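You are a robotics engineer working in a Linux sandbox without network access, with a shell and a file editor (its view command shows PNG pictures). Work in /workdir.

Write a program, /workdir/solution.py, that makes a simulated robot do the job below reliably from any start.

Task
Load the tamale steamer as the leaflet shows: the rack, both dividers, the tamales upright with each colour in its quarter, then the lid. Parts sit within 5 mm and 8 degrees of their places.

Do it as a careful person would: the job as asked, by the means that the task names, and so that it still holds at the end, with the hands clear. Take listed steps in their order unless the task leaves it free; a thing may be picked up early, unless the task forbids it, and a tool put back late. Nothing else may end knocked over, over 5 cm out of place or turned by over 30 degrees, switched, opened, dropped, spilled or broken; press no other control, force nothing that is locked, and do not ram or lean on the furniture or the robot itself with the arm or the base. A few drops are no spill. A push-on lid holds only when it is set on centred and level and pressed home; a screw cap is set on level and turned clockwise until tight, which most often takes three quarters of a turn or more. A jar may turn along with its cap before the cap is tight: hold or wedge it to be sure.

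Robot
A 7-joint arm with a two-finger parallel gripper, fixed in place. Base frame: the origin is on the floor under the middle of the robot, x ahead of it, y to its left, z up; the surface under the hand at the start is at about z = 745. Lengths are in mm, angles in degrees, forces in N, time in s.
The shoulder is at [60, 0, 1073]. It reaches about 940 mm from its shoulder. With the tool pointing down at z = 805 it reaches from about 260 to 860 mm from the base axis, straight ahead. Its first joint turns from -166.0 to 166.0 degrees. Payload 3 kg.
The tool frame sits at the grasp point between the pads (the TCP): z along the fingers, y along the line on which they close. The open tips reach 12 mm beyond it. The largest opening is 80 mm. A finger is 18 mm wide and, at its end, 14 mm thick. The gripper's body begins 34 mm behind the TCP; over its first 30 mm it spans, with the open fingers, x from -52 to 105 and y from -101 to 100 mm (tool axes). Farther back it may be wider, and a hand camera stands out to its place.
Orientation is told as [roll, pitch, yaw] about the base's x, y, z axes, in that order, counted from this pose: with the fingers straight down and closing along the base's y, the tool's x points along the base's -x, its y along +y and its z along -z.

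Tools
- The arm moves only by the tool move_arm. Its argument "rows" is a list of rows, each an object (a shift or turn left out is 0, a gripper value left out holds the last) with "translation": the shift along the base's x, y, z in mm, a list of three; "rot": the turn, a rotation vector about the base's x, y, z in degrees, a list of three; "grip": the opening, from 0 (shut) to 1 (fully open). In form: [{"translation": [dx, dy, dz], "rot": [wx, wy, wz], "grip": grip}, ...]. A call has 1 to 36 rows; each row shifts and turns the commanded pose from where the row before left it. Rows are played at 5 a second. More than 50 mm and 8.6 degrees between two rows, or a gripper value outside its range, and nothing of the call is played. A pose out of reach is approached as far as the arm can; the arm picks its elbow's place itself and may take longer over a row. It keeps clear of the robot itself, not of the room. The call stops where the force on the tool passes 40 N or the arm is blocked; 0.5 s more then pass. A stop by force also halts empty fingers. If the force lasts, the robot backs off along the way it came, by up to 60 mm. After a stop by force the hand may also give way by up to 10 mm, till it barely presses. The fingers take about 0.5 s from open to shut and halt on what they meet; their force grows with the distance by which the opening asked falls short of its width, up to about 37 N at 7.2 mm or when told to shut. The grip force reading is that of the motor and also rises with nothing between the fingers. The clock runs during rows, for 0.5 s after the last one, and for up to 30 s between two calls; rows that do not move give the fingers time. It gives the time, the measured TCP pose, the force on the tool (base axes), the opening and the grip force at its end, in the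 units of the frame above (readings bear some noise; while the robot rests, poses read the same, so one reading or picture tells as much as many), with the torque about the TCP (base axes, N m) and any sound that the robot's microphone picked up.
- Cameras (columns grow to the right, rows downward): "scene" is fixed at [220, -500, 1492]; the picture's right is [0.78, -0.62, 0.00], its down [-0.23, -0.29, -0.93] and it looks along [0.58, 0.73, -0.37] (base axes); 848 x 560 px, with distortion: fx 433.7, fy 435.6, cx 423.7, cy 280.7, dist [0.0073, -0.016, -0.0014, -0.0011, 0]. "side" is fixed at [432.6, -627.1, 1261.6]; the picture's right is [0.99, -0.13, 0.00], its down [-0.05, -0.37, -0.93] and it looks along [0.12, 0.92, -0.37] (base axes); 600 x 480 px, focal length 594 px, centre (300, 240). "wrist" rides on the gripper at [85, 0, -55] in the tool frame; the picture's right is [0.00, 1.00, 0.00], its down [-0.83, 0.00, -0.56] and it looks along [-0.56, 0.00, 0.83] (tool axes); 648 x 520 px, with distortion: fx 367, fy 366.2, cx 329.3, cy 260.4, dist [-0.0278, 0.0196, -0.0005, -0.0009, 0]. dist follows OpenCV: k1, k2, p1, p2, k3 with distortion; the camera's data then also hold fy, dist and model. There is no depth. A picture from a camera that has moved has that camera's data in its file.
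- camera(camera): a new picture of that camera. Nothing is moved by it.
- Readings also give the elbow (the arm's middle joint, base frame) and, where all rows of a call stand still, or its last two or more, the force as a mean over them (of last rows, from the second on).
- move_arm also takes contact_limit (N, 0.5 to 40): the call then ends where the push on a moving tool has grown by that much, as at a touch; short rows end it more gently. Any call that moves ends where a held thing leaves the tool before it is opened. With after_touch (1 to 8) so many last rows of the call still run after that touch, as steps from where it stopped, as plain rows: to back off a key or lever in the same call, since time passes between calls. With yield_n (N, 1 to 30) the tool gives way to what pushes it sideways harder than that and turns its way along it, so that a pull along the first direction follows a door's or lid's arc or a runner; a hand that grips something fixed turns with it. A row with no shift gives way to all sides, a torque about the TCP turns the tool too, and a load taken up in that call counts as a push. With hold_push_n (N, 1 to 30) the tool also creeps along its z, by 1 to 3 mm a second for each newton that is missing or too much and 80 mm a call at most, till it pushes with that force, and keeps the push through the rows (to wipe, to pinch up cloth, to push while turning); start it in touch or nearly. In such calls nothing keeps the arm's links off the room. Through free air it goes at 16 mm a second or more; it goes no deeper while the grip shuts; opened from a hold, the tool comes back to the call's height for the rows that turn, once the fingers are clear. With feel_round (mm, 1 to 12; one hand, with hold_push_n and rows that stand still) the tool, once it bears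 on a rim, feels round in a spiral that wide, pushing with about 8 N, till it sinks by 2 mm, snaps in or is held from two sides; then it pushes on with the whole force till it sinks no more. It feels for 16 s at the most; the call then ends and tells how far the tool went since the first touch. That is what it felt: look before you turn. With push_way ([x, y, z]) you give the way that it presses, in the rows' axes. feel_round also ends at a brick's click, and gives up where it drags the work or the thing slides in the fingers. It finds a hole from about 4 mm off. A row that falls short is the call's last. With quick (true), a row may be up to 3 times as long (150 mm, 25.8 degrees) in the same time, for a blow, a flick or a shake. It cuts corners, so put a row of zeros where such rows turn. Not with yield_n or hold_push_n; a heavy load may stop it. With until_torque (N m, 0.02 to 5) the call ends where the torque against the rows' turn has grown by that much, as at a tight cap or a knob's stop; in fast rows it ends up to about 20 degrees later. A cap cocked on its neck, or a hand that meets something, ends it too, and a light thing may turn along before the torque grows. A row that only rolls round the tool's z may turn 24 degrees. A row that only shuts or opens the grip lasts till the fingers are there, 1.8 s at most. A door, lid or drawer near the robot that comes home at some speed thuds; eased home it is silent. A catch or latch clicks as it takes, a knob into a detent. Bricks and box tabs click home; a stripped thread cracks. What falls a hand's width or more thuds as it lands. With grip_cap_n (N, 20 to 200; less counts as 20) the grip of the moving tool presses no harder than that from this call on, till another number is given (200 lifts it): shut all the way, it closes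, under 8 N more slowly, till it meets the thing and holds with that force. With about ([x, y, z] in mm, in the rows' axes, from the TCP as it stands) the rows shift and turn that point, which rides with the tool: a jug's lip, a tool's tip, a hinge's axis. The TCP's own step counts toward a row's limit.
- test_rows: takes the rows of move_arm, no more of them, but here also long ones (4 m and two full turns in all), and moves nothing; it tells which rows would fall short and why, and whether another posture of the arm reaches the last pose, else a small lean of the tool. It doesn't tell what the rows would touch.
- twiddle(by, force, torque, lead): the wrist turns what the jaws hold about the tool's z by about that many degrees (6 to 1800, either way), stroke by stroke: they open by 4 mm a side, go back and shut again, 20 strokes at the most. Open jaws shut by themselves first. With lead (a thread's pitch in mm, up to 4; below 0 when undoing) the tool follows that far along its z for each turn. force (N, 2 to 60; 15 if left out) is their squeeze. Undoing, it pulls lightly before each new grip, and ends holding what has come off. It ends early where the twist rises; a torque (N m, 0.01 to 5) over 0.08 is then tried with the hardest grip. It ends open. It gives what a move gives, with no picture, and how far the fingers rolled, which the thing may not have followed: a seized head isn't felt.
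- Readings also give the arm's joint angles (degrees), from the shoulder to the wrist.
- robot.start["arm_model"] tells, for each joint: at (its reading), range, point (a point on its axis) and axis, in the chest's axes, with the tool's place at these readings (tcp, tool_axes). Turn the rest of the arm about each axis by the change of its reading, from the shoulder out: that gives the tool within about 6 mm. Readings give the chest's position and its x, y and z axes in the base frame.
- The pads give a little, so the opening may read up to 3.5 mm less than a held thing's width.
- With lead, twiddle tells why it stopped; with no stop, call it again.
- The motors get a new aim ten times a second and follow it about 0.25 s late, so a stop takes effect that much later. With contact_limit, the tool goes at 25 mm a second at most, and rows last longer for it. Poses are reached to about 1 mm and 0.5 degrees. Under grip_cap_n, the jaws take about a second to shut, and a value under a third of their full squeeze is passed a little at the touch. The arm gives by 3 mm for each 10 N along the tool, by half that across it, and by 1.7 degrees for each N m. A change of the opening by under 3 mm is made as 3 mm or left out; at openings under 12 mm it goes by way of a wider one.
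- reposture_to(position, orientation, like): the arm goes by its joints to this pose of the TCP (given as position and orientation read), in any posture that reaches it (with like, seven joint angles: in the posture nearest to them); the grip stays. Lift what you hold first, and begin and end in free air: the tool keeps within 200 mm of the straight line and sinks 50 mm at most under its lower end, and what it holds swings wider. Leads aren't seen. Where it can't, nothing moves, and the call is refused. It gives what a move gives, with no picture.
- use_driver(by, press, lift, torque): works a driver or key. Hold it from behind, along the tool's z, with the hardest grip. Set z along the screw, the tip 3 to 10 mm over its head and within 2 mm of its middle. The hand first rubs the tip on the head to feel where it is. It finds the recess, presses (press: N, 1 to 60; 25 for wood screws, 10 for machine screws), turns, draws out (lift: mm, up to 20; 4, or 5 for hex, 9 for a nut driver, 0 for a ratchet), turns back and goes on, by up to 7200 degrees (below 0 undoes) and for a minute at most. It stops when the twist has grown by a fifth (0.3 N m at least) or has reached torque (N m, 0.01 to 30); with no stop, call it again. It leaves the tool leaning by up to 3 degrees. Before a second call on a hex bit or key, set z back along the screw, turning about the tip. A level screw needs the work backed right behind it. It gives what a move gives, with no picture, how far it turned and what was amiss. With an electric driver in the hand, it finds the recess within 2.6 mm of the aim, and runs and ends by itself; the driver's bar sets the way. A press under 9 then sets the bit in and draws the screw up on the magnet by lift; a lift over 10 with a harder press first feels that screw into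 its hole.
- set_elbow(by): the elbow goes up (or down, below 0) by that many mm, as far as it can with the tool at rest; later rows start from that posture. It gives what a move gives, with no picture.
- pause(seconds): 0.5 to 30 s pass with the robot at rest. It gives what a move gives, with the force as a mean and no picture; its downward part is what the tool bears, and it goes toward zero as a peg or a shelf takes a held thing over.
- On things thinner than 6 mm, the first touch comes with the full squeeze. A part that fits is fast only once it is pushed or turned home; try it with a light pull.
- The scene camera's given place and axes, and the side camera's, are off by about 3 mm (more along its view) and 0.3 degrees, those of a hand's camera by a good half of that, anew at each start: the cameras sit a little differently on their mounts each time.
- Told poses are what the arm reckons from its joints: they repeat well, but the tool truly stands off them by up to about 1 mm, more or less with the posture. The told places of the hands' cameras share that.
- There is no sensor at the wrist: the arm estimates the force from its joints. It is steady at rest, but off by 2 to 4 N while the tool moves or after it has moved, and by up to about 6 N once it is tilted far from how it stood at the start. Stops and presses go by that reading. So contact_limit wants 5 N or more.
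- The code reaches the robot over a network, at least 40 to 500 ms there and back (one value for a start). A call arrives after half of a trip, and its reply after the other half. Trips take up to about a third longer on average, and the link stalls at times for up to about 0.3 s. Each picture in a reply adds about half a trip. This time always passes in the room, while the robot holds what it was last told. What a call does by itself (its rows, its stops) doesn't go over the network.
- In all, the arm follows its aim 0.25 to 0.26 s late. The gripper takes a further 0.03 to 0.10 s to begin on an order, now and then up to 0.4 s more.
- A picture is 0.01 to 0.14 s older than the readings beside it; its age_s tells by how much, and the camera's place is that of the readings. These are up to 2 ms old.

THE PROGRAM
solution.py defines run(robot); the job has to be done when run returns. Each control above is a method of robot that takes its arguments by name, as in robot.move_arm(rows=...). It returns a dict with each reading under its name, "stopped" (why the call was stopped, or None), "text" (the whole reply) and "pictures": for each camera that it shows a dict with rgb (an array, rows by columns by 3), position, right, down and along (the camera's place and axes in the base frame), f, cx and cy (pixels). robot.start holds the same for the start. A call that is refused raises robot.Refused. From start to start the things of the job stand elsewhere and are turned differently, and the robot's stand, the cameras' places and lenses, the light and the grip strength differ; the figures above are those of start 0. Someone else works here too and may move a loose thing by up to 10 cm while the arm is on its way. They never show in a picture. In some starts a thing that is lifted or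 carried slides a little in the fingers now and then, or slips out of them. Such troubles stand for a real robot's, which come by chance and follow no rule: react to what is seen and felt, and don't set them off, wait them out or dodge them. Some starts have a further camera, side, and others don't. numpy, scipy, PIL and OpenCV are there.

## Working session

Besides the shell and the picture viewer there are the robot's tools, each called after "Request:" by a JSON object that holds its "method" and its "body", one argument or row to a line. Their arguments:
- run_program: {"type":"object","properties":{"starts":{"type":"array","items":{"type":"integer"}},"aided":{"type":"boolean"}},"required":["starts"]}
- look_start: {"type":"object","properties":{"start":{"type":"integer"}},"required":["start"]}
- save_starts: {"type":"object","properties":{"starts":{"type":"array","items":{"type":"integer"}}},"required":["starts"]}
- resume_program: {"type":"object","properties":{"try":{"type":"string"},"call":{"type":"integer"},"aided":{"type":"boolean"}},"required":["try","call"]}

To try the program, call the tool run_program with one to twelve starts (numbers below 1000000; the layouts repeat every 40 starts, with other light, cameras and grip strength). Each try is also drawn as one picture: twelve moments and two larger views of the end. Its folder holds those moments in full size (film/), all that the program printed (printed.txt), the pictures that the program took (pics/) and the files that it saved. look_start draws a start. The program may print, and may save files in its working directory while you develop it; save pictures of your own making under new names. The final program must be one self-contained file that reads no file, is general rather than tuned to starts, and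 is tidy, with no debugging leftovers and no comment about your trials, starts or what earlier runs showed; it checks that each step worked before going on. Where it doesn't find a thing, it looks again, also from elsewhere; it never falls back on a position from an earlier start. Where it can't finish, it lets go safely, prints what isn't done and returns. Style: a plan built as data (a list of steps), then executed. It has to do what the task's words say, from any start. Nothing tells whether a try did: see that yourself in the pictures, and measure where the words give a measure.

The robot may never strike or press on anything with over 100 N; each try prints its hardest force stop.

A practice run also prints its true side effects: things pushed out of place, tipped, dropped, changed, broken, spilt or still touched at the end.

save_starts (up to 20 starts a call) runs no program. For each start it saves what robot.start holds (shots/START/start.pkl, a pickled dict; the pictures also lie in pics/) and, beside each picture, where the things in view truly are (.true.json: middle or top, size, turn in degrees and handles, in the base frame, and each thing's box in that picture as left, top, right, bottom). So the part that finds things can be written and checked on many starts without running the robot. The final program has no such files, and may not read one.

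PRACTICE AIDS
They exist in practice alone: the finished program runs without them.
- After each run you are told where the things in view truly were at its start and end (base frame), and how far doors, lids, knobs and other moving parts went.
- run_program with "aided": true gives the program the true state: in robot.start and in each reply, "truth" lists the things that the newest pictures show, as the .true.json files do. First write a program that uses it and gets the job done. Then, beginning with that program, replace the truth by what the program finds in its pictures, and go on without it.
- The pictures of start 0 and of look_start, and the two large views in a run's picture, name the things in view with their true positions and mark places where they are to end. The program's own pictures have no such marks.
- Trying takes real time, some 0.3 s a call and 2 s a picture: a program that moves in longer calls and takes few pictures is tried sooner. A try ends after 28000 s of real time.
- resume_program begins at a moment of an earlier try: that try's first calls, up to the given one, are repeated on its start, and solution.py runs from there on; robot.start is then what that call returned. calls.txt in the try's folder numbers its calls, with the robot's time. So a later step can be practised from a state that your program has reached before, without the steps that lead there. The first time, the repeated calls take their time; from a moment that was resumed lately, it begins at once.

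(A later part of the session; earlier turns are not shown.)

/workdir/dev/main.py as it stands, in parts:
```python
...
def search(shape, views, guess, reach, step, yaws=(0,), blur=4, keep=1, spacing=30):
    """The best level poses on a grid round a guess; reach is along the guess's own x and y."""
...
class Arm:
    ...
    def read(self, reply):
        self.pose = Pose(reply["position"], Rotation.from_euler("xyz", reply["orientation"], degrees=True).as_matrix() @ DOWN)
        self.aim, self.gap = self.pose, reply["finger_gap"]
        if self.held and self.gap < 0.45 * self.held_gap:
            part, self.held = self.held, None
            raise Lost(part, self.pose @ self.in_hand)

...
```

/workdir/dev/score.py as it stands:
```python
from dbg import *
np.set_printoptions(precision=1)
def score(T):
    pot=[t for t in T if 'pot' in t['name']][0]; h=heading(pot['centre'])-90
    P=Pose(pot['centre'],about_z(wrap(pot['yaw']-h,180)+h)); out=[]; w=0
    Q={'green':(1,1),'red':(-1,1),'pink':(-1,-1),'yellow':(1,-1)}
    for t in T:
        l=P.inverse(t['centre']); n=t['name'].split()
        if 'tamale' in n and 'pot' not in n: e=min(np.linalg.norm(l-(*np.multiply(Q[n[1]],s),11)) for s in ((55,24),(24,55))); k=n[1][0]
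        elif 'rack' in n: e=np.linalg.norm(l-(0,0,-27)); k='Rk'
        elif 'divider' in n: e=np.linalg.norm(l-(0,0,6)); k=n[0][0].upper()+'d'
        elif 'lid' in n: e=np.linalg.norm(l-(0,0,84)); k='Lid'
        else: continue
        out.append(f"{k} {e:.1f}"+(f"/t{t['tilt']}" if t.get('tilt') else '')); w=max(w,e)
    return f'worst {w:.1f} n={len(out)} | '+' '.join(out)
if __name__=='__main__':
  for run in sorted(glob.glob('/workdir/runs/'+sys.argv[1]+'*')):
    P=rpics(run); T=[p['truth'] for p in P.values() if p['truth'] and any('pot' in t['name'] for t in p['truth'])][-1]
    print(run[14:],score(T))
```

Request:
{"method": "run_program", "body": {
  "starts": [18,35,19,23,25,26,28,29,30,32,33,34],
  "aided": true
}}

```text
start 18: the program ran to its end; ended at 661 s after 358 calls; force stops 0; side effects: none; picture: runs/022_start18/film.png
truly, at the start (base frame, mm): small tamale pot middle [465.0, 416.0, 821.0], turned -44.0 degrees; steamer rack middle [154.0, 565.0, 790.0], turned 105.0 degrees; lower divider middle [278.0, 704.0, 799.0], turned -44.0 degrees; upper divider middle [313.0, 739.0, 799.0], turned -44.0 degrees; frozen green tamale middle [435.0, 579.0, 804.0], turned -165.0 degrees; frozen green tamale middle [525.0, 234.0, 804.0], turned -155.0 degrees; frozen red tamale middle [292.0, 307.0, 795.0], turned 130.0 degrees; frozen red tamale middle [414.0, 766.0, 795.0], turned 97.0 degrees; frozen pink tamale middle [632.0, 305.0, 804.0], turned 48.0 degrees; frozen pink tamale middle [322.0, 506.0, 804.0], turned -44.0 degrees; frozen yellow tamale middle [436.0, 136.0, 763.0], turned 137.0 degrees; frozen yellow tamale middle [629.0, 390.0, 804.0], turned -96.0 degrees; glass steamer lid middle [696.0, 188.0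, 777.0], turned -44.0 degrees
truly, at the end (base frame, mm): small tamale pot middle [465.0, 416.0, 821.0], turned -44.0 degrees; steamer rack middle [465.0, 415.0, 794.0], turned 135.0 degrees; lower divider middle [466.0, 414.0, 827.0], turned -45.0 degrees; upper divider middle [466.0, 415.0, 827.0], turned -135.0 degrees; frozen green tamale middle [521.0, 438.0, 832.0], turned 175.0 degrees; frozen green tamale middle [520.0, 394.0, 832.0], turned 142.0 degrees; frozen red tamale middle [488.0, 472.0, 832.0], turned 169.0 degrees; frozen red tamale middle [441.0, 471.0, 832.0], turned -175.0 degrees; frozen pink tamale middle [409.0, 395.0, 832.0], turned 72.0 degrees; frozen pink tamale middle [409.0, 439.0, 832.0], turned -50.0 degrees; frozen yellow tamale middle [486.0, 360.0, 832.0], turned 33.0 degrees; frozen yellow tamale middle [442.0, 359.0, 832.0], turned -148.0 degrees; glass steamer lid middle [465.0, 416.0, 905.0], turned -30.0 degrees; blue board middle [465.0, 416.0, 760.0], turned -44.0 degrees; steamer leaflet middle [664.0, 610.0, 878.0], turned -46.0 degrees
The steamer is loaded.

start 35: the program ran to its end; ended at 669 s after 341 calls; force stops 0; side effects: none; picture: runs/022_start35/film.png
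truly, at the start (base frame, mm): small tamale pot middle [477.0, 349.0, 821.0], turned 128.0 degrees; steamer rack middle [156.0, 612.0, 786.0], turned -31.0 degrees; lower divider middle [315.0, 661.0, 799.0], turned -45.0 degrees; upper divider middle [350.0, 696.0, 799.0], turned -45.0 degrees; frozen green tamale middle [402.0, 534.0, 804.0], turned -74.0 degrees; frozen green tamale middle [564.0, 116.0, 804.0], turned 140.0 degrees; frozen red tamale middle [286.0, 454.0, 804.0], turned 79.0 degrees; frozen red tamale middle [471.0, 564.0, 804.0], turned -23.0 degrees; frozen pink tamale middle [581.0, 216.0, 804.0], turned 22.0 degrees; frozen pink tamale middle [331.0, 495.0, 804.0], turned 137.0 degrees; frozen yellow tamale middle [836.0, 349.0, 763.0], turned -46.0 degrees; frozen yellow tamale middle [656.0, 418.0, 804.0], turned 134.0 degrees; glass steamer lid middle [728.0, 141.0, 777.0], turned -45.0 degrees
truly, at the end (base frame, mm): small tamale pot middle [477.0, 349.0, 821.0], turned 128.0 degrees; steamer rack middle [476.0, 348.0, 794.0], turned -52.0 degrees; lower divider middle [475.0, 349.0, 827.0], turned -52.0 degrees; upper divider middle [475.0, 348.0, 827.0], turned -143.0 degrees; frozen green tamale middle [537.0, 363.0, 832.0], turned -99.0 degrees; frozen green tamale middle [530.0, 319.0, 832.0], turned 82.0 degrees; frozen red tamale middle [507.0, 401.0, 832.0], turned 114.0 degrees; frozen red tamale middle [463.0, 407.0, 832.0], turned 59.0 degrees; frozen pink tamale middle [425.0, 378.0, 832.0], turned 98.0 degrees; frozen pink tamale middle [419.0, 335.0, 832.0], turned 157.0 degrees; frozen yellow tamale middle [492.0, 289.0, 832.0], turned -46.0 degrees; frozen yellow tamale middle [448.0, 295.0, 832.0], turned 148.0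 degrees; glass steamer lid middle [478.0, 348.0, 905.0], turned -37.0 degrees; blue board middle [499.0, 371.0, 760.0], turned -45.0 degrees; steamer leaflet middle [682.0, 647.0, 878.0], turned -45.0 degrees
The steamer is loaded.

start 19: the program ran to its end; ended at 546 s after 300 calls; force stops 0; side effects: none; picture: runs/022_start19/film.png
truly, at the start (base frame, mm): small tamale pot middle [463.0, 336.0, 821.0], turned -45.0 degrees; steamer rack middle [118.0, 543.0, 786.0], turned -156.0 degrees; lower divider middle [279.0, 626.0, 799.0], turned -45.0 degrees; upper divider middle [315.0, 661.0, 799.0], turned -45.0 degrees; frozen green tamale middle [388.0, 452.0, 804.0], turned -41.0 degrees; frozen green tamale middle [512.0, 144.0, 804.0], turned -73.0 degrees; frozen red tamale middle [211.0, 332.0, 795.0], turned 137.0 degrees; frozen red tamale middle [407.0, 677.0, 795.0], turned -107.0 degrees; frozen pink tamale middle [699.0, 249.0, 804.0], turned -120.0 degrees; frozen pink tamale middle [321.0, 427.0, 804.0], turned -45.0 degrees; frozen yellow tamale middle [590.0, 243.0, 804.0], turned 128.0 degrees; frozen yellow tamale middle [639.0, 290.0, 804.0], turned 135.0 degrees; glass steamer lid middle [617.0, 32.0, 777.0], turned -146.0 degrees; blue board middle [463.0, 336.0, 760.0], turned -45.0 degrees
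truly, at the end (base frame, mm): small tamale pot middle [463.0, 336.0, 821.0], turned -45.0 degrees; steamer rack middle [463.0, 336.0, 794.0], turned -135.0 degrees; lower divider middle [463.0, 335.0, 827.0], turned -45.0 degrees; upper divider middle [463.0, 336.0, 827.0], turned -135.0 degrees; frozen green tamale middle [519.0, 357.0, 832.0], turned -104.0 degrees; frozen green tamale middle [520.0, 313.0, 832.0], turned -139.0 degrees; frozen red tamale middle [485.0, 391.0, 832.0], turned 180.0 degrees; frozen red tamale middle [441.0, 391.0, 832.0], turned -19.0 degrees; frozen pink tamale middle [407.0, 313.0, 832.0], turned -125.0 degrees; frozen pink tamale middle [407.0, 357.0, 832.0], turned -48.0 degrees; frozen yellow tamale middle [441.0, 280.0, 832.0], turned 32.0 degrees; frozen yellow tamale middle [486.0, 280.0, 832.0], turned -123.0 degrees; glass steamer lid middle [463.0, 335.0, 905.0], turned -161.0 degrees; blue board middle [463.0, 336.0, 760.0], turned -45.0 degrees; steamer leaflet middle [732.0, 513.0, 878.0], turned -40.0 degrees
The steamer is loaded.

start 23: the program ran to its end; ended at 604 s after 315 calls; force stops 0; side effects: none; picture: runs/022_start23/film.png
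truly, at the start (base frame, mm): small tamale pot middle [494.0, 303.0, 821.0], turned 136.0 degrees; steamer rack middle [206.0, 559.0, 790.0], turned 29.0 degrees; lower divider middle [350.0, 626.0, 799.0], turned -45.0 degrees; upper divider middle [385.0, 661.0, 799.0], turned -45.0 degrees; frozen green tamale middle [434.0, 512.0, 804.0], turned 125.0 degrees; frozen green tamale middle [631.0, 175.0, 804.0], turned -25.0 degrees; frozen red tamale middle [279.0, 401.0, 804.0], turned 133.0 degrees; frozen red tamale middle [452.0, 668.0, 795.0], turned -1.0 degrees; frozen pink tamale middle [566.0, 138.0, 804.0], turned -158.0 degrees; frozen pink tamale middle [392.0, 427.0, 804.0], turned -45.0 degrees; frozen yellow tamale middle [725.0, 205.0, 804.0], turned -169.0 degrees; frozen yellow tamale middle [697.0, 341.0, 804.0], turned 97.0 degrees; glass steamer lid middle [689.0, 28.0, 777.0], turned -143.0 degrees; blue board middle [534.0, 336.0, 760.0], turned -45.0 degrees
truly, at the end (base frame, mm): small tamale pot middle [494.0, 303.0, 821.0], turned 136.0 degrees; steamer rack middle [494.0, 304.0, 794.0], turned 46.0 degrees; lower divider middle [494.0, 304.0, 827.0], turned -44.0 degrees; upper divider middle [493.0, 304.0, 827.0], turned -134.0 degrees; frozen green tamale middle [549.0, 325.0, 832.0], turned 139.0 degrees; frozen green tamale middle [550.0, 283.0, 832.0], turned -28.0 degrees; frozen red tamale middle [515.0, 360.0, 832.0], turned -177.0 degrees; frozen red tamale middle [470.0, 359.0, 832.0], turned 102.0 degrees; frozen pink tamale middle [436.0, 325.0, 832.0], turned 122.0 degrees; frozen pink tamale middle [438.0, 280.0, 832.0], turned 19.0 degrees; frozen yellow tamale middle [472.0, 247.0, 832.0], turned -116.0 degrees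; frozen yellow tamale middle [515.0, 247.0, 832.0], turned 18.0 degrees; glass steamer lid middle [493.0, 302.0, 905.0], turned -157.0 degrees; blue board middle [534.0, 336.0, 760.0], turned -45.0 degrees; steamer leaflet middle [792.0, 582.0, 878.0], turned -32.0 degrees
The steamer is loaded.

start 25: the program ran to its end; ended at 650 s after 356 calls; force stops 0; side effects: none; picture: runs/022_start25/film.png
truly, at the start (base frame, mm): small tamale pot middle [565.0, -90.0, 821.0], turned -90.0 degrees; steamer rack middle [413.0, 247.0, 786.0], turned -120.0 degrees; lower divider middle [640.0, 245.0, 799.0], turned -90.0 degrees; upper divider middle [690.0, 245.0, 799.0], turned -90.0 degrees; frozen green tamale middle [681.0, 46.0, 804.0], turned -94.0 degrees; frozen green tamale middle [424.0, -346.0, 804.0], turned 50.0 degrees; frozen red tamale middle [417.0, 87.0, 804.0], turned 179.0 degrees; frozen red tamale middle [690.0, 110.0, 804.0], turned -142.0 degrees; frozen pink tamale middle [601.0, -255.0, 804.0], turned -90.0 degrees; frozen pink tamale middle [528.0, 91.0, 804.0], turned 163.0 degrees; frozen yellow tamale middle [427.0, -254.0, 804.0], turned -145.0 degrees; frozen yellow tamale middle [532.0, -250.0, 804.0], turned -147.0 degrees; glass steamer lid middle [586.0, -436.0, 777.0], turned -175.0 degrees
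truly, at the end (base frame, mm): small tamale pot middle [565.0, -90.0, 821.0], turned -90.0 degrees; steamer rack middle [564.0, -89.0, 794.0], turned -90.0 degrees; lower divider middle [564.0, -89.0, 827.0], turned -90.0 degrees; upper divider middle [564.0, -89.0, 827.0], turned -180.0 degrees; frozen green tamale middle [620.0, -113.0, 832.0], turned 170.0 degrees; frozen green tamale middle [589.0, -146.0, 832.0], turned 11.0 degrees; frozen red tamale middle [620.0, -67.0, 832.0], turned -127.0 degrees; frozen red tamale middle [591.0, -35.0, 832.0], turned -37.0 degrees; frozen pink tamale middle [510.0, -66.0, 832.0], turned -153.0 degrees; frozen pink tamale middle [541.0, -36.0, 832.0], turned 145.0 degrees; frozen yellow tamale middle [511.0, -114.0, 832.0], turned -93.0 degrees; frozen yellow tamale middle [541.0, -144.0, 832.0], turned -108.0 degrees; glass steamer lid middle [565.0, -92.0, 905.0], turned -175.0 degrees; blue board middle [565.0, -90.0, 760.0], turned -90.0 degrees; steamer leaflet middle [867.0, -125.0, 878.0], turned -84.0 degrees
stand the first pink tamale in: the pink tamale is not seen in the fingers
stand the first yellow tamale in: the yellow tamale does not sit in its place
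The steamer is loaded.

start 26: the program ran to its end; ended at 639 s after 349 calls; force stops 0; side effects: none; picture: runs/022_start26/film.png
truly, at the start (base frame, mm): small tamale pot middle [421.0, 381.0, 821.0], turned -34.0 degrees; steamer rack middle [95.0, 540.0, 790.0], turned -171.0 degrees; lower divider middle [244.0, 661.0, 799.0], turned -45.0 degrees; upper divider middle [279.0, 696.0, 799.0], turned -45.0 degrees; frozen green tamale middle [322.0, 534.0, 804.0], turned -159.0 degrees; frozen green tamale middle [453.0, 196.0, 804.0], turned 89.0 degrees; frozen red tamale middle [215.0, 305.0, 795.0], turned 89.0 degrees; frozen red tamale middle [408.0, 747.0, 795.0], turned -78.0 degrees; frozen pink tamale middle [585.0, 282.0, 804.0], turned 148.0 degrees; frozen pink tamale middle [286.0, 462.0, 804.0], turned -45.0 degrees; frozen yellow tamale middle [516.0, 75.0, 804.0], turned 161.0 degrees; frozen yellow tamale middle [621.0, 331.0, 804.0], turned -45.0 degrees; glass steamer lid middle [683.0, 160.0, 777.0], turned 144.0 degrees; blue board middle [428.0, 371.0, 760.0], turned -45.0 degrees
truly, at the end (base frame, mm): small tamale pot middle [421.0, 381.0, 821.0], turned -34.0 degrees; steamer rack middle [419.0, 381.0, 794.0], turned 146.0 degrees; lower divider middle [418.0, 381.0, 827.0], turned -34.0 degrees; upper divider middle [418.0, 381.0, 827.0], turned -124.0 degrees; frozen green tamale middle [471.0, 413.0, 832.0], turned 177.0 degrees; frozen green tamale middle [480.0, 370.0, 832.0], turned 34.0 degrees; frozen red tamale middle [432.0, 440.0, 832.0], turned 145.0 degrees; frozen red tamale middle [389.0, 432.0, 832.0], turned 25.0 degrees; frozen pink tamale middle [369.0, 350.0, 832.0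], turned -177.0 degrees; frozen pink tamale middle [361.0, 393.0, 832.0], turned -43.0 degrees; frozen yellow tamale middle [409.0, 321.0, 832.0], turned -155.0 degrees; frozen yellow tamale middle [451.0, 328.0, 832.0], turned 47.0 degrees; glass steamer lid middle [421.0, 381.0, 905.0], turned 139.0 degrees; blue board middle [428.0, 371.0, 760.0], turned -45.0 degrees; steamer leaflet middle [715.0, 582.0, 878.0], turned -51.0 degrees
put the rack in: the rack slipped out of the fingers
The steamer is loaded.

start 28: the program ran to its end; ended at 643 s after 337 calls; force stops 0; side effects: none; picture: runs/022_start28/film.png
truly, at the start (base frame, mm): small tamale pot middle [547.0, 339.0, 821.0], turned -53.0 degrees; steamer rack middle [251.0, 513.0, 786.0], turned 44.0 degrees; lower divider middle [385.0, 661.0, 799.0], turned -45.0 degrees; upper divider middle [421.0, 697.0, 799.0], turned -45.0 degrees; frozen green tamale middle [538.0, 745.0, 795.0], turned -45.0 degrees; frozen green tamale middle [639.0, 216.0, 804.0], turned -170.0 degrees; frozen red tamale middle [313.0, 371.0, 795.0], turned 169.0 degrees; frozen red tamale middle [518.0, 621.0, 804.0], turned -60.0 degrees; frozen pink tamale middle [811.0, 312.0, 804.0], turned -171.0 degrees; frozen pink tamale middle [427.0, 462.0, 804.0], turned -45.0 degrees; frozen yellow tamale middle [739.0, 288.0, 804.0], turned -5.0 degrees; frozen yellow tamale middle [771.0, 366.0, 804.0], turned -5.0 degrees; glass steamer lid middle [731.0, 68.0, 777.0], turned -134.0 degrees; blue board middle [569.0, 371.0, 760.0], turned -45.0 degrees
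truly, at the end (base frame, mm): small tamale pot middle [547.0, 339.0, 821.0], turned -53.0 degrees; steamer rack middle [547.0, 339.0, 794.0], turned 37.0 degrees; lower divider middle [547.0, 340.0, 827.0], turned -53.0 degrees; upper divider middle [548.0, 340.0, 827.0], turned -143.0 degrees; frozen green tamale middle [605.0, 352.0, 832.0], turned -51.0 degrees; frozen green tamale middle [601.0, 309.0, 832.0], turned -165.0 degrees; frozen red tamale middle [576.0, 391.0, 832.0], turned -148.0 degrees; frozen red tamale middle [534.0, 397.0, 832.0], turned 34.0 degrees; frozen pink tamale middle [488.0, 326.0, 832.0], turned -112.0 degrees; frozen pink tamale middle [494.0, 368.0, 832.0], turned -44.0 degrees; frozen yellow tamale middle [517.0, 287.0, 832.0], turned 32.0 degrees; frozen yellow tamale middle [561.0, 281.0, 832.0], turned 90.0 degrees; glass steamer lid middle [548.0, 338.0, 905.0], turned -127.0 degrees; blue board middle [569.0, 371.0, 760.0], turned -45.0 degrees; steamer leaflet middle [863.0, 562.0, 878.0], turned -52.0 degrees
The steamer is loaded.

start 29: the program ran to its end; ended at 466 s after 216 calls; force stops 0; side effects: none; picture: runs/022_start29/film.png
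truly, at the start (base frame, mm): small tamale pot middle [451.0, 334.0, 821.0], turned 136.0 degrees; steamer rack middle [124.0, 533.0, 786.0], turned -8.0 degrees; lower divider middle [282.0, 693.0, 799.0], turned -44.0 degrees; upper divider middle [316.0, 729.0, 799.0], turned -44.0 degrees; frozen green tamale middle [407.0, 519.0, 804.0], turned -149.0 degrees; frozen green tamale middle [564.0, 266.0, 804.0], turned -44.0 degrees; frozen red tamale middle [257.0, 419.0, 804.0], turned 179.0 degrees; frozen red tamale middle [426.0, 778.0, 795.0], turned -41.0 degrees; frozen pink tamale middle [661.0, 372.0, 804.0], turned 3.0 degrees; frozen pink tamale middle [327.0, 495.0, 804.0], turned -44.0 degrees; frozen yellow tamale middle [537.0, 159.0, 804.0], turned -55.0 degrees; frozen yellow tamale middle [779.0, 304.0, 804.0], turned 150.0 degrees; glass steamer lid middle [705.0, 181.0, 777.0], turned -44.0 degrees; blue board middle [471.0, 406.0, 760.0], turned -44.0 degrees
truly, at the end (base frame, mm): small tamale pot middle [451.0, 334.0, 821.0], turned 136.0 degrees; steamer rack middle [452.0, 333.0, 794.0], turned -44.0 degrees; lower divider middle [452.0, 333.0, 827.0], turned -44.0 degrees; upper divider middle [453.0, 333.0, 827.0], turned -134.0 degrees; frozen green tamale middle [505.0, 357.0, 832.0], turned -166.0 degrees; frozen green tamale middle [507.0, 314.0, 832.0], turned -34.0 degrees; frozen red tamale middle [472.0, 391.0, 832.0], turned -141.0 degrees; frozen red tamale middle [454.0, 845.0, 764.0], turned -138.0 degrees; frozen pink tamale middle [661.0, 372.0, 804.0], turned 3.0 degrees; frozen pink tamale middle [327.0, 495.0, 804.0], turned -44.0 degrees; frozen yellow tamale middle [537.0, 159.0, 804.0], turned -55.0 degrees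; frozen yellow tamale middle [779.0, 304.0, 804.0], turned 150.0 degrees; glass steamer lid middle [705.0, 181.0, 777.0], turned -44.0 degrees; blue board middle [471.0, 406.0, 760.0], turned -44.0 degrees; steamer leaflet middle [706.0, 641.0, 878.0], turned -43.0 degrees
stand the second red tamale in: the red tamale slipped out of the fingers
stand the second red tamale in: the red tamale cannot be reached
stand the second red tamale in: the red tamale cannot be reached
stand the second red tamale in: the red tamale cannot be reached
stand the second red tamale in: the red tamale cannot be reached
stand the second red tamale in: the red tamale cannot be reached
Not done: stand the second red tamale in; stand the first pink tamale in; stand the second pink tamale in; stand the first yellow tamale in; stand the second yellow tamale in; check all the tamales; put the lid on

start 30: the program ran to its end; ended at 626 s after 355 calls; force stops 0; side effects: none; picture: runs/022_start30/film.png
truly, at the start (base frame, mm): small tamale pot middle [569.0, -108.0, 821.0], turned 90.0 degrees; steamer rack middle [485.0, 225.0, 790.0], turned 146.0 degrees; lower divider middle [640.0, 195.0, 799.0], turned -90.0 degrees; upper divider middle [690.0, 195.0, 799.0], turned -90.0 degrees; frozen green tamale middle [616.0, 63.0, 804.0], turned 91.0 degrees; frozen green tamale middle [537.0, -323.0, 804.0], turned 44.0 degrees; frozen red tamale middle [418.0, 54.0, 804.0], turned 47.0 degrees; frozen red tamale middle [711.0, 76.0, 804.0], turned -95.0 degrees; frozen pink tamale middle [615.0, -291.0, 804.0], turned -65.0 degrees; frozen pink tamale middle [530.0, 55.0, 804.0], turned -107.0 degrees; frozen yellow tamale middle [422.0, -240.0, 804.0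], turned -136.0 degrees; frozen yellow tamale middle [684.0, -336.0, 804.0], turned 3.0 degrees; glass steamer lid middle [565.0, -465.0, 777.0], turned -90.0 degrees
truly, at the end (base frame, mm): small tamale pot middle [569.0, -108.0, 821.0], turned 90.0 degrees; steamer rack middle [570.0, -108.0, 794.0], turned 180.0 degrees; lower divider middle [570.0, -108.0, 827.0], turned -90.0 degrees; upper divider middle [571.0, -109.0, 827.0], turned 180.0 degrees; frozen green tamale middle [593.0, -164.0, 832.0], turned 157.0 degrees; frozen green tamale middle [624.0, -133.0, 832.0], turned 58.0 degrees; frozen red tamale middle [625.0, -84.0, 832.0], turned 94.0 degrees; frozen red tamale middle [593.0, -53.0, 832.0], turned 7.0 degrees; frozen pink tamale middle [515.0, -84.0, 832.0], turned -42.0 degrees; frozen pink tamale middle [546.0, -54.0, 832.0], turned -108.0 degrees; frozen yellow tamale middle [514.0, -132.0, 832.0], turned -82.0 degrees; frozen yellow tamale middle [544.0, -163.0, 832.0], turned 108.0 degrees; glass steamer lid middle [570.0, -109.0, 905.0], turned -90.0 degrees; blue board middle [565.0, -140.0, 760.0], turned -90.0 degrees; steamer leaflet middle [843.0, -194.0, 878.0], turned -86.0 degrees
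put the lower divider in: the lower divider slipped out of the fingers
stand the second green tamale in: the green tamale slipped out of the fingers
stand the second red tamale in: the red tamale slipped out of the fingers
The steamer is loaded.

start 32: the program ran to its end; ended at 623 s after 327 calls; force stops 0; side effects: none; picture: runs/022_start32/film.png
truly, at the start (base frame, mm): small tamale pot middle [578.0, 370.0, 821.0], turned -45.0 degrees; steamer rack middle [270.0, 593.0, 790.0], turned 89.0 degrees; lower divider middle [394.0, 660.0, 799.0], turned -45.0 degrees; upper divider middle [429.0, 695.0, 799.0], turned -45.0 degrees; frozen green tamale middle [582.0, 713.0, 795.0], turned 52.0 degrees; frozen green tamale middle [614.0, 207.0, 804.0], turned -77.0 degrees; frozen red tamale middle [376.0, 371.0, 804.0], turned 160.0 degrees; frozen red tamale middle [508.0, 534.0, 804.0], turned -45.0 degrees; frozen pink tamale middle [721.0, 280.0, 804.0], turned -45.0 degrees; frozen pink tamale middle [436.0, 461.0, 804.0], turned -45.0 degrees; frozen yellow tamale middle [684.0, 74.0, 804.0], turned -87.0 degrees; frozen yellow tamale middle [764.0, 338.0, 804.0], turned 172.0 degrees; glass steamer lid middle [809.0, 141.0, 777.0], turned -45.0 degrees
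truly, at the end (base frame, mm): small tamale pot middle [578.0, 370.0, 821.0], turned -45.0 degrees; steamer rack middle [578.0, 369.0, 794.0], turned 45.0 degrees; lower divider middle [578.0, 370.0, 827.0], turned -45.0 degrees; upper divider middle [578.0, 369.0, 827.0], turned -135.0 degrees; frozen green tamale middle [635.0, 393.0, 832.0], turned -127.0 degrees; frozen green tamale middle [634.0, 348.0, 832.0], turned -13.0 degrees; frozen red tamale middle [600.0, 427.0, 832.0], turned 34.0 degrees; frozen red tamale middle [556.0, 426.0, 832.0], turned -66.0 degrees; frozen pink tamale middle [522.0, 349.0, 832.0], turned 177.0 degrees; frozen pink tamale middle [523.0, 393.0, 832.0], turned -44.0 degrees; frozen yellow tamale middle [556.0, 315.0, 832.0], turned -170.0 degrees; frozen yellow tamale middle [601.0, 314.0, 832.0], turned 122.0 degrees; glass steamer lid middle [579.0, 371.0, 905.0], turned -59.0 degrees; blue board middle [578.0, 370.0, 760.0], turned -45.0 degrees; steamer leaflet middle [854.0, 585.0, 878.0], turned -55.0 degrees
The steamer is loaded.

start 33: the program ran to its end; ended at 604 s after 301 calls; force stops 0; side effects: none; picture: runs/022_start33/film.png
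truly, at the start (base frame, mm): small tamale pot middle [534.0, 336.0, 821.0], turned -45.0 degrees; steamer rack middle [209.0, 619.0, 786.0], turned 133.0 degrees; lower divider middle [350.0, 626.0, 799.0], turned -45.0 degrees; upper divider middle [386.0, 661.0, 799.0], turned -45.0 degrees; frozen green tamale middle [433.0, 495.0, 804.0], turned -34.0 degrees; frozen green tamale middle [604.0, 65.0, 804.0], turned -102.0 degrees; frozen red tamale middle [290.0, 438.0, 804.0], turned 122.0 degrees; frozen red tamale middle [532.0, 533.0, 804.0], turned -160.0 degrees; frozen pink tamale middle [676.0, 245.0, 804.0], turned -45.0 degrees; frozen pink tamale middle [372.0, 444.0, 804.0], turned -115.0 degrees; frozen yellow tamale middle [548.0, 167.0, 804.0], turned -119.0 degrees; frozen yellow tamale middle [660.0, 129.0, 804.0], turned 180.0 degrees; glass steamer lid middle [840.0, 161.0, 777.0], turned -35.0 degrees
truly, at the end (base frame, mm): small tamale pot middle [534.0, 336.0, 821.0], turned -45.0 degrees; steamer rack middle [534.0, 336.0, 794.0], turned 135.0 degrees; lower divider middle [533.0, 336.0, 827.0], turned -45.0 degrees; upper divider middle [533.0, 335.0, 827.0], turned -135.0 degrees; frozen green tamale middle [589.0, 359.0, 832.0], turned -67.0 degrees; frozen green tamale middle [590.0, 313.0, 832.0], turned -141.0 degrees; frozen red tamale middle [556.0, 391.0, 832.0], turned 176.0 degrees; frozen red tamale middle [513.0, 392.0, 832.0], turned -67.0 degrees; frozen pink tamale middle [476.0, 314.0, 832.0], turned -109.0 degrees; frozen pink tamale middle [479.0, 358.0, 832.0], turned -137.0 degrees; frozen yellow tamale middle [511.0, 280.0, 832.0], turned -95.0 degrees; frozen yellow tamale middle [557.0, 281.0, 832.0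], turned -85.0 degrees; glass steamer lid middle [533.0, 335.0, 905.0], turned -50.0 degrees; blue board middle [534.0, 336.0, 760.0], turned -45.0 degrees; steamer leaflet middle [725.0, 645.0, 878.0], turned -35.0 degrees
The steamer is loaded.

start 34: the program ran to its end; ended at 768 s after 341 calls; force stops 0; side effects: none; picture: runs/022_start34/film.png
truly, at the start (base frame, mm): small tamale pot middle [569.0, 371.0, 821.0], turned -45.0 degrees; steamer rack middle [223.0, 557.0, 786.0], turned -69.0 degrees; lower divider middle [386.0, 661.0, 799.0], turned -45.0 degrees; upper divider middle [421.0, 696.0, 799.0], turned -45.0 degrees; frozen green tamale middle [534.0, 580.0, 804.0], turned 44.0 degrees; frozen green tamale middle [625.0, 107.0, 804.0], turned 9.0 degrees; frozen red tamale middle [310.0, 359.0, 795.0], turned 55.0 degrees; frozen red tamale middle [416.0, 542.0, 804.0], turned 135.0 degrees; frozen pink tamale middle [854.0, 290.0, 804.0], turned -18.0 degrees; frozen pink tamale middle [427.0, 462.0, 804.0], turned -45.0 degrees; frozen yellow tamale middle [708.0, 310.0, 804.0], turned -4.0 degrees; frozen yellow tamale middle [779.0, 343.0, 804.0], turned 92.0 degrees; glass steamer lid middle [799.0, 141.0, 777.0], turned -45.0 degrees; blue board middle [569.0, 371.0, 760.0], turned -45.0 degrees
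truly, at the end (base frame, mm): small tamale pot middle [569.0, 371.0, 821.0], turned -45.0 degrees; steamer rack middle [569.0, 373.0, 794.0], turned -45.0 degrees; lower divider middle [569.0, 373.0, 827.0], turned -45.0 degrees; upper divider middle [569.0, 373.0, 827.0], turned -135.0 degrees; frozen green tamale middle [625.0, 393.0, 832.0], turned 11.0 degrees; frozen green tamale middle [626.0, 350.0, 832.0], turned 78.0 degrees; frozen red tamale middle [591.0, 428.0, 832.0], turned 63.0 degrees; frozen red tamale middle [547.0, 426.0, 832.0], turned -168.0 degrees; frozen pink tamale middle [513.0, 349.0, 832.0], turned 10.0 degrees; frozen pink tamale middle [515.0, 394.0, 832.0], turned -48.0 degrees; frozen yellow tamale middle [548.0, 317.0, 832.0], turned 68.0 degrees; frozen yellow tamale middle [591.0, 314.0, 832.0], turned 150.0 degrees; glass steamer lid middle [571.0, 370.0, 905.0], turned -30.0 degrees; blue board middle [569.0, 371.0, 760.0], turned -45.0 degrees; steamer leaflet middle [751.0, 619.0, 878.0], turned -38.0 degrees
put the upper divider in: the upper divider slipped out of the fingers
The steamer is loaded.
```

```bash
cd /workdir/dev; python3 score.py 022; python3 score.py 021; n=$(grep -n "second red" ../runs/022_start29/log.txt | head -1 | cut -d: -f1); tail -n +$n ../runs/022_start29/log.txt | grep -v world | cut -c1-200 | head -32; echo; grep -v "  mv\|world" ../runs/022_start25/log.txt | grep -B5 -A14 "SETBACK" | cut -c1-200
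```

```text
022_start18 worst 2.2 n=12 | Rk 1.0 Ld 2.2 Ud 1.4 g 1.0 g 1.6 r 2.1 r 1.2 p 2.0 p 2.1 y 2.0 y 2.2 Lid 0.0
022_start19 worst 1.6 n=12 | Rk 0.0 Ld 1.0 Ud 0.0 g 0.9 g 1.6 r 0.9 r 0.9 p 1.1 p 0.9 y 0.2 y 1.1 Lid 1.0
022_start23 worst 2.1 n=12 | Rk 1.0 Ld 1.0 Ud 1.4 g 1.0 g 1.0 r 0.8 r 1.2 p 2.1 p 0.5 y 1.1 y 2.0 Lid 1.4
022_start25 worst 2.0 n=12 | Rk 1.4 Ld 1.4 Ud 1.4 g 1.0 g 1.0 r 1.0 r 2.0 p 0.0 p 1.0 y 1.0 y 1.0 Lid 2.0
022_start26 worst 3.2 n=12 | Rk 2.0 Ld 3.0 Ud 3.0 g 0.7 g 0.1 r 0.1 r 0.4 p 1.8 p 1.5 y 1.5 y 3.2 Lid 0.0
022_start28 worst 1.8 n=12 | Rk 0.0 Ld 1.0 Ud 1.4 g 1.0 g 1.8 r 0.6 r 1.0 p 1.1 p 0.9 y 0.6 y 0.4 Lid 1.4
022_start29 worst 460.2 n=12 | Rk 1.4 Ld 1.4 Ud 2.2 g 1.5 g 1.0 r 0.8 r 460.2/t90 p 268.2 p 158.1 y 138.0 y 307.4 Lid 323.0
022_start30 worst 2.2 n=12 | Rk 1.0 Ld 1.0 Ud 2.2 g 1.0 g 1.0 r 1.0 r 0.0 p 1.0 p 1.4 y 0.0 y 1.0 Lid 1.4
022_start32 worst 1.6 n=12 | Rk 1.0 Ld 0.0 Ud 1.0 g 1.6 g 0.2 r 1.1 r 0.2 p 0.9 p 1.4 y 0.9 y 1.1 Lid 1.4
022_start33 worst 2.1 n=12 | Rk 0.0 Ld 1.0 Ud 1.4 g 1.4 g 1.1 r 0.9 r 0.9 p 2.1 p 0.9 y 1.1 y 1.4 Lid 1.4
022_start34 worst 2.2 n=12 | Rk 2.0 Ld 2.0 Ud 2.0 g 0.2 g 1.5 r 1.1 r 0.9 p 0.2 p 2.2 y 2.1 y 1.1 Lid 2.2
022_start35 worst 2.2 n=12 | Rk 1.4 Ld 2.0 Ud 2.2 g 2.1 g 1.5 r 1.6 r 1.0 p 0.9 p 1.0 y 1.9 y 1.3 Lid 1.4
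021_start15 worst 2.4 n=12 | Rk 1.0 Ld 1.4 Ud 1.4 g 2.1 g 0.9 r 1.1 r 2.4 p 0.2 p 1.1 y 0.9 y 1.9 Lid 2.0
021_start17 worst 2.8 n=12 | Rk 2.8 Ld 2.2 Ud 2.2 g 1.6 g 0.2 r 0.2 r 1.1 p 1.9 p 0.9 y 0.9 y 0.2 Lid 1.0
021_start18 worst 348.9 n=12 | Rk 2.2 Ld 2.2 Ud 2.2 g 1.7 g 2.4 r 1.6 r 1.8 p 1.5 p 1.1 y 234.3/t90 y 2.2 Lid 348.9
021_start27 worst 2.2 n=12 | Rk 2.2 Ld 1.4 Ud 1.4 g 1.5 g 0.2 r 0.2 r 1.5 p 0.9 p 0.2 y 1.3 y 0.2 Lid 1.4
021_start3 worst 2.3 n=12 | Rk 1.4 Ld 1.0 Ud 1.4 g 1.5 g 1.4 r 1.1 r 0.2 p 1.1 p 0.2 y 2.3 y 0.9 Lid 1.0
021_start35 worst 355.7 n=12 | Rk 2.8 Ld 2.8 Ud 3.6 g 1.3 g 1.9 r 1.6 r 1.0 p 0.9 p 1.0 y 355.7/t90 y 1.0 Lid 350.2
021_start36 worst 2.8 n=12 | Rk 2.2 Ld 2.2 Ud 2.2 g 1.1 g 1.7 r 1.5 r 1.3 p 2.8 p 1.9 y 1.1 y 0.6 Lid 0.0
021_start8 worst 3.6 n=12 | Rk 3.2 Ld 2.2 Ud 3.6 g 1.1 g 2.1 r 0.9 r 1.6 p 1.3 p 0.2 y 1.1 y 0.2 Lid 1.0
[159] == stand the second red tamale in
[160] grip red tamale stand 27.32 [ 0.  0. 80.] D682 bend15 roll5 tw-12
[161]   mv [400.  733.3 900.1] err [-0.2  1.   0.1] 0.46 F [-2.9  0.2 -0.4] gap 80.00 q [ 59  47   6  87 -26  13  25] D621 bend11 roll7 tw-15   
[162] hover red tamale [425.8 777.9 795. ] yaw 0.0 tilt 0.0 | true [-0.2 -0.1  0. ] dyaw 41.0 tilt 0 moved [-0.7  0.1  0. ]
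[163]   mv [400.1 733.2 900.3] err [ 0.1 -0.1  0.2] 0.00 F [-2.9  0.3 -0.4] gap 51.90 q [ 59  47   6  87 -26  13  25] D621 bend11 roll7 tw-15 {'grip': 52}  
[164]   mv [425.9 777.5 899.8] err [ 0.1 -0.4 -0.5] 0.22 F [-1.5  0.2 -1.9] gap 51.90 q [ 58  57  10  68 -23  21  19] D671 bend20 roll4 tw-10   
[165]   mv [426.4 777.3 860.2] err [ 0.6 -0.6  0.2] 0.20 F [-2.1  0.   0.2] gap 51.90 q [ 58  62   8  66 -23  18  20] D675 bend17 roll4 tw-11   
[166]   mv [425.9 778.4 825.3] err [0.1 0.5 0.3] 0.20 F [-1.5  0.6  0.3] gap 51.90 q [ 59  66   7  63 -23  17  20] D682 bend15 roll4 tw-11 {'contact_limit': 7.0}  
[167]   mv [425.8 778.4 825.1] err [-0.1  0.  -0.2] 0.49 F [-2.  -0.7 -0.5] gap 34.80 q [ 60  66   7  63 -24  16  21] D681 bend15 roll5 tw-12 {'grip': 0}  
[168]   mv [425.8 778.3 855.1] err [ 0.  -0.1  0. ] 0.09 F [-2.6  0.3 -3.9] gap 34.80 q [ 59  62   8  66 -23  18  20] D676 bend16 roll4 tw-11   
[170]   mv [329.9 698.3 992.4] err [162.2 133.9  98.4] 51.30 F [-1.9  1.2 -0.2] gap 0.00 q [ 39  34  32  98 -14  27 -15] D584 bend27 roll11 tw35  STOP stopped in row 21: the held thing left the tool; 
[170] SETBACK the red tamale slipped out of the fingers
[171]   mv [ 329.6  698.4 1031.9] err [-0.3  0.1 -0.5] 0.14 F [-0.9  0.3 -2.6] gap 0.00 q [ 38  31  34  97 -12  32 -16] D590 bend32 roll9 tw33   
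[173]   mv [ 322.9  666.3 1032.9] err [ 0.7  0.6 -0.4] 0.20 F [-1.5  0.7  0.2] gap 0.00 q [  17   33   56  106  -52   30 -147] D541 bend20 roll0 tw180   
[174]   mv [ 322.6  666.4 1033. ] err [-0.3  0.1  0.1] 0.10 F [-2.2  1.   0.1] gap 80.00 q [  17   33   56  106  -52   30 -147] D541 bend20 roll0 tw180 {'grip': 80.0}  
[175] relocated red tamale [453.6 845.5 764. ] yaw 2.8 tilt 90.0 | true [-0.4  0.5  0. ] dyaw -39.2 tilt 90
[177]   mv [ 440.5  424.1 1037.8] err [-34.7  70.5  -0.7] 49.45 F [-1.2  1.5 -0.3] gap 80.00 q [ 10  20  41 100  -6  82 -34] D579 bend81 roll4 tw42   
[178]   mv [ 474.6  352.6 1038.7] err [-0.6 -1.   0.2] 0.39 F [-1.4  0.9 -0.4] gap 80.00 q [15 24 30 92 -8 99  7] D607 bend82 roll0 tw0   
[179] pot [451.5 333.8 821.5] yaw -43.6 tilt 0.0 | true [ 0.5 -0.2  0.5] dyaw 0.4 tilt 0 moved [-0.  -0.2  0. ] q 0.49
[179] SETBACK the red tamale cannot be reached
[180]   mv [ 474.4  352.1 1079.1] err [-0.2 -0.5  0.4] 0.10 F [-0.6  1.  -0.7] gap 80.00 q [ 15  23  30  88  -8 104   7] D620 bend77 roll0 tw0   
[182]   mv [ 471.1  692.8 1050. ] err [  1.9 -89.6   6.7] 44.80 F [-1.5 -0.8 -1.2] gap 80.00 q [  28   52   52   66  -40   60 -125] D674 bend54 roll2 tw144   
[183]   mv [ 469.7  782.6 1043.4] err [0.5 0.2 0.1] 0.39 F [-1.3 -0.1 -1.8] gap 80.00 q [  43   65   49   44  -51   54 -165] D709 bend46 roll0 tw180   
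[184] relocated red tamale [454.4 845.7 764. ] yaw 1.9 tilt 90.0 | true [0.4 0.7 0. ] dyaw -40.1 tilt 90
[186]   mv [ 473.9  443.3 1041. ] err [-1.3 89.9  2.5] 44.74 F [-1.   1.8 -0.2] gap 80.00 q [ 14  28  39  89 -11  87 -28] D617 bend85 roll3 tw38   
[187]   mv [ 475.4  353.7 1039.4] err [0.2 0.3 0.9] 0.19 F [0.6 2.  0.5] gap 80.00 q [15 24 30 92 -9 99  7] D607 bend82 roll0 tw0   
[188] pot [451.6 333.8 821.5] yaw -43.7 tilt 0.0 | true [ 0.6 -0.2  0.5] dyaw 0.3 tilt 0 moved [0.1 0.  0. ] q 0.46
[188] SETBACK the red tamale cannot be reached
[189]   mv [ 475.5  353.8 1079.9] err [0.1 0.1 0.5] 0.10 F [-0.8  1.9 -1. ] gap 80.00 q [ 15  23  30  88  -8 104   7] D621 bend77 roll0 tw0   
[191]   mv [ 470.5  692.7 1050.7] err [  1.2 -89.6   7.4] 44.66 F [-1.9 -0.1 -0.5] gap 80.00 q [  28   51   51   67  -40   60 -124] D672 bend53 roll2 tw143   
[192]   mv [ 469.   781.6 1043.5] err [-0.3 -0.7  0.2] 0.41 F [-1.2 -0.8 -1.2] gap 80.00 q [  42   64   49   45  -51   53 -164] D707 bend45 roll0 tw179   
[193] relocated red tamale [454.4 845.8 764. ] yaw 2.0 tilt 90.0 | true [0.4 0.8 0. ] dyaw -40.0 tilt 90

[173] == stand the first pink tamale in
[174] grip pink tamale load 1.30 [ 0.  0. 99.] D389 bend27 roll0 tw-41
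[176] hover pink tamale [528.1  93.2 804. ] yaw 0.0 tilt 0.0 | true [0.1 2.2 0. ] dyaw 17.0 tilt 0 moved [0.3 0.5 0. ]
[183] seat 72.00 0.00 room 4.67 D396 bend32 roll0 tw-44
[185] held pink tamale NONE 
[185] SETBACK the pink tamale is not seen in the fingers
[194] relocated pink tamale [529.   93.8 804. ] yaw 0.0 tilt 0.0 | true [-0.   1.8  0. ] dyaw 17.0 tilt 0
[197] pot [565.6 -88.7 821.5] yaw -89.9 tilt 0.0 | true [0.6 1.3 0.5] dyaw 0.1 tilt 0 moved [-0.6  0.1  0. ] q 0.48
[198] grip pink tamale load 1.30 [ 0.  0. 99.] D390 bend27 roll0 tw-41
[200] hover pink tamale [529.  94. 804.] yaw 0.0 tilt 0.0 | true [-0.  2.  0.] dyaw 17.0 tilt 0 moved [-0.   0.2  0. ]
[207] seat 72.00 0.00 room 4.67 D395 bend32 roll0 tw-44
[209] held pink tamale [541.8 -32.2 960.7] yaw -17.7 tilt 0.6 | true [ 0.8  1.8 -0.3] dyaw 17.3 tilt 0 slid [0.7 1.4 0.5] [ 0.7  0.  -0. ]
[209] pot [566.  -88.5 821.5] yaw -89.9 tilt 0.0 | true [1.  1.5 0.5] dyaw 0.1 tilt 0 moved [0.4 0.2 0. ] q 0.48
[210] seat 72.00 0.00 room 5.19 D392 bend31 roll1 tw-43
[218] pot [565.7 -88.6 821.5] yaw -89.9 tilt 0.0 | true [0.7 1.4 0.5] dyaw 0.1 tilt 0 moved [0.1 0.1 0. ] q 0.42
[218] check pink tamale [541.8 -33.4 832.5] yaw 0.0 tilt 0.0 | true [0.8 2.6 0.5] dyaw 35.0 tilt 0 inpot [-55.3 -23.8  28.5] -0.1
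[218] == stand the second pink tamale in
[219] grip pink tamale load 1.68 [ 0.  0. 99.] D509 bend37 roll0 tw85
[221] hover pink tamale [ 601.4 -253.8  804. ] yaw 0.0 tilt 0.0 | true [0.4 1.2 0. ] dyaw 0.0 tilt 0 moved [ 1.  -0.5  0. ]
[228] seat 24.00 0.00 room 3.45 D368 bend30 roll0 tw2
--
[251] held yellow tamale [ 512.  -113.1  960.9] yaw 53.6 tilt 1.8 | true [ 1.   1.9 -0.1] dyaw -35.4 tilt 2 slid [-1.5 -0.4  0. ] [ 1.4  0.  -0. ]
[251] pot [566.1 -88.6 821.5] yaw -89.9 tilt 0.0 | true [1.1 1.4 0.5] dyaw 0.1 tilt 0 moved [0.7 0.3 0. ] q 0.53
[252] seat 144.00 0.00 room 4.86 D381 bend33 roll1 tw55
[260] pot [565.8 -88.7 821.5] yaw -89.8 tilt 0.0 | true [0.8 1.3 0.5] dyaw 0.2 tilt 0 moved [0.4 0.2 0. ] q 0.43
[260] check yellow tamale [ 506.4 -112.1  832.5] yaw 0.0 tilt 0.0 | true [0.4 0.9 0.5] dyaw 3.0 tilt 0 inpot [ 23.2 -59.5  28.5] -0.2
[260] SETBACK the yellow tamale does not sit in its place
[264] relocated yellow tamale [ 504.8 -110.1  832.5] yaw 0.0 tilt 0.0 | true [-1.2  2.9  0.5] dyaw 3.0 tilt 0
[267] pot [565.6 -88.6 821.5] yaw -89.9 tilt 0.0 | true [0.6 1.4 0.5] dyaw 0.1 tilt 0 moved [-0.2  0.1  0. ] q 0.44
[270] pot [565.7 -88.9 821.5] yaw -90.1 tilt 0.0 | true [0.7 1.1 0.5] dyaw -0.1 tilt 0 moved [ 0.1 -0.3  0. ] q 0.44
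[270] check yellow tamale [ 506.3 -112.4  832.5] yaw 0.0 tilt 0.0 | true [0.3 0.6 0.5] dyaw 3.0 tilt 0 inpot [ 23.5 -59.3  28.5] 0.1
[271] grip yellow tamale load 21.43 [  0.    0.  103.5] D373 bend31 roll0 tw49
[273] hover yellow tamale [ 506.2 -111.8  832.5] yaw 0.0 tilt 0.0 | true [0.2 1.2 0.5] dyaw 3.0 tilt 0 moved [-0.1  0.6  0. ]
[280] seat 90.00 0.00 room 4.43 D377 bend31 roll0 tw49
[282] held yellow tamale [ 510.2 -114.1  961.3] yaw 0.0 tilt 1.6 | true [0.2 0.9 0.3] dyaw 3.0 tilt 2 slid [ 0.7 -0.4  0. ] [ 1.2 -0.  -0. ]
[282] pot [565.9 -88.8 821.5] yaw -90.1 tilt 0.0 | true [0.9 1.2 0.5] dyaw -0.1 tilt 0 moved [0.2 0.1 0. ] q 0.54
[283] seat 90.00 0.00 room 4.26 D382 bend32 roll1 tw50
[291] pot [565.6 -88.8 821.5] yaw -90.0 tilt 0.0 | true [0.6 1.2 0.5] dyaw -0.0 tilt 0 moved [-0.   0.1  0. ] q 0.43
[291] check yellow tamale [ 511.  -112.4  832.5] yaw 0.0 tilt 0.0 | true [-0.   1.6  0.5] dyaw 3.0 tilt 0 inpot [ 23.7 -54.7  28.5] 0.0
[291] == stand the second yellow tamale in
[292] grip yellow tamale load 1.43 [ 0.  0. 99.] D446 bend31 roll0 tw73
```

```bash
cd /workdir/dev; cat > slips.py <<'E'
import glob,re,numpy as np
n=0;picks=0;runs=0;with_=0
for f in sorted(glob.glob('/workdir/runs/0[12]*_start*/log.txt')):
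    if int(f.split('/')[3][:3])<15: continue
    L=open(f).read().split('\n'); g=None; runs+=1; k=0
    for i,l in enumerate(L):
        m=re.search(r'mv \[([^\]]*)\]',l)
        if m and "{'grip': 0}" in l: g=np.array(m[1].split(),float); picks+=1; moves=0
        elif m and g is not None: moves+=1
        if 'held thing left' in l or ('slipped out' in l and 'held thing left' not in L[i-1]):
            m=m or re.search(r'mv \[([^\]]*)\]',L[i-1]); p=np.array(m[1].split(),float); n+=1;k+=1
            nxt=[x for x in L[i:i+40] if 'relocated' in x][:1]
            print(f.split('/')[3],'move',moves,'up %.0f side %.0f'%(p[2]-g[2],np.hypot(*(p-g)[:2])),'|',nxt and nxt[0].split('relocated')[1].split('|')[0])
    with_+=k>0
print(n,picks,runs,with_)
E
python3 slips.py
```

```text
015_start21 move 4 up 49 side 0 | []
016_start10 move 2 up 59 side 0 |  lower divider [425.9 692.6 799. ] yaw -43.2 tilt 0.0 
016_start10 move 2 up 152 side 2 |  lower divider [425.9 692.6 799. ] yaw -43.2 tilt 0.0 
016_start3 move 2 up 168 side 2 | []
017_start16 move 2 up 156 side 6 |  green tamale [466.9 134.4 804. ] yaw 0.0 tilt 0.0 
017_start16 move 2 up 91 side 1 |  green tamale [282.8 472.9 804. ] yaw 0.0 tilt 0.0 
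017_start16 move 1 up 27 side 0 |  red tamale [421.4 503.8 804. ] yaw 0.0 tilt 0.0 
017_start16 move 2 up 164 side 1 |  red tamale [191.  241.1 764. ] yaw 0.1 tilt 90.0 
017_start16 move 2 up 163 side 1 |  red tamale [120.9 522.8 773. ] yaw -1.0 tilt 90.0 
017_start2 move 1 up 24 side 0 |  green tamale [409.2 582.  804. ] yaw 0.0 tilt 0.0 
021_start3 move 5 up 167 side 509 |  green tamale [340.4 477.9 773. ] yaw -0.1 tilt 90.0 
021_start3 move 1 up 30 side 0 |  yellow tamale [505.4 113.1 804. ] yaw 0.0 tilt 0.0 
021_start36 move 1 up 30 side 1 |  yellow tamale [ 588.8 -189.   804. ] yaw 0.0 tilt 0.0 
021_start8 move 2 up 115 side 1 |  red tamale [163.3 490.9 773. ] yaw 5.2 tilt 90.0 
021_start8 move 2 up 79 side 1 |  red tamale [148.6 484.7 773. ] yaw 6.9 tilt 90.0 
021_start8 move 2 up 143 side 1 |  yellow tamale [599.4 205.3 804. ] yaw 0.0 tilt 0.0 
022_start26 move 1 up 30 side 1 |  rack [ 92.5 539.4 789.2] yaw -81.2 tilt 0.1 
022_start29 move 2 up 167 side 125 |  red tamale [453.6 845.5 764. ] yaw 2.8 tilt 90.0 
022_start30 move 1 up 30 side 0 |  lower divider [633.5 198.7 799. ] yaw -90.7 tilt 0.0 
022_start30 move 1 up 30 side 0 |  green tamale [ 538.3 -322.6  804. ] yaw 0.0 tilt 0.0 
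022_start30 move 2 up 91 side 1 |  red tamale [712.4  77.9 804. ] yaw 0.0 tilt 0.0 
022_start34 move 2 up 156 side 6 |  upper divider [426.1 696.1 799. ] yaw -45.7 tilt 0.0 
22 485 44 12
```

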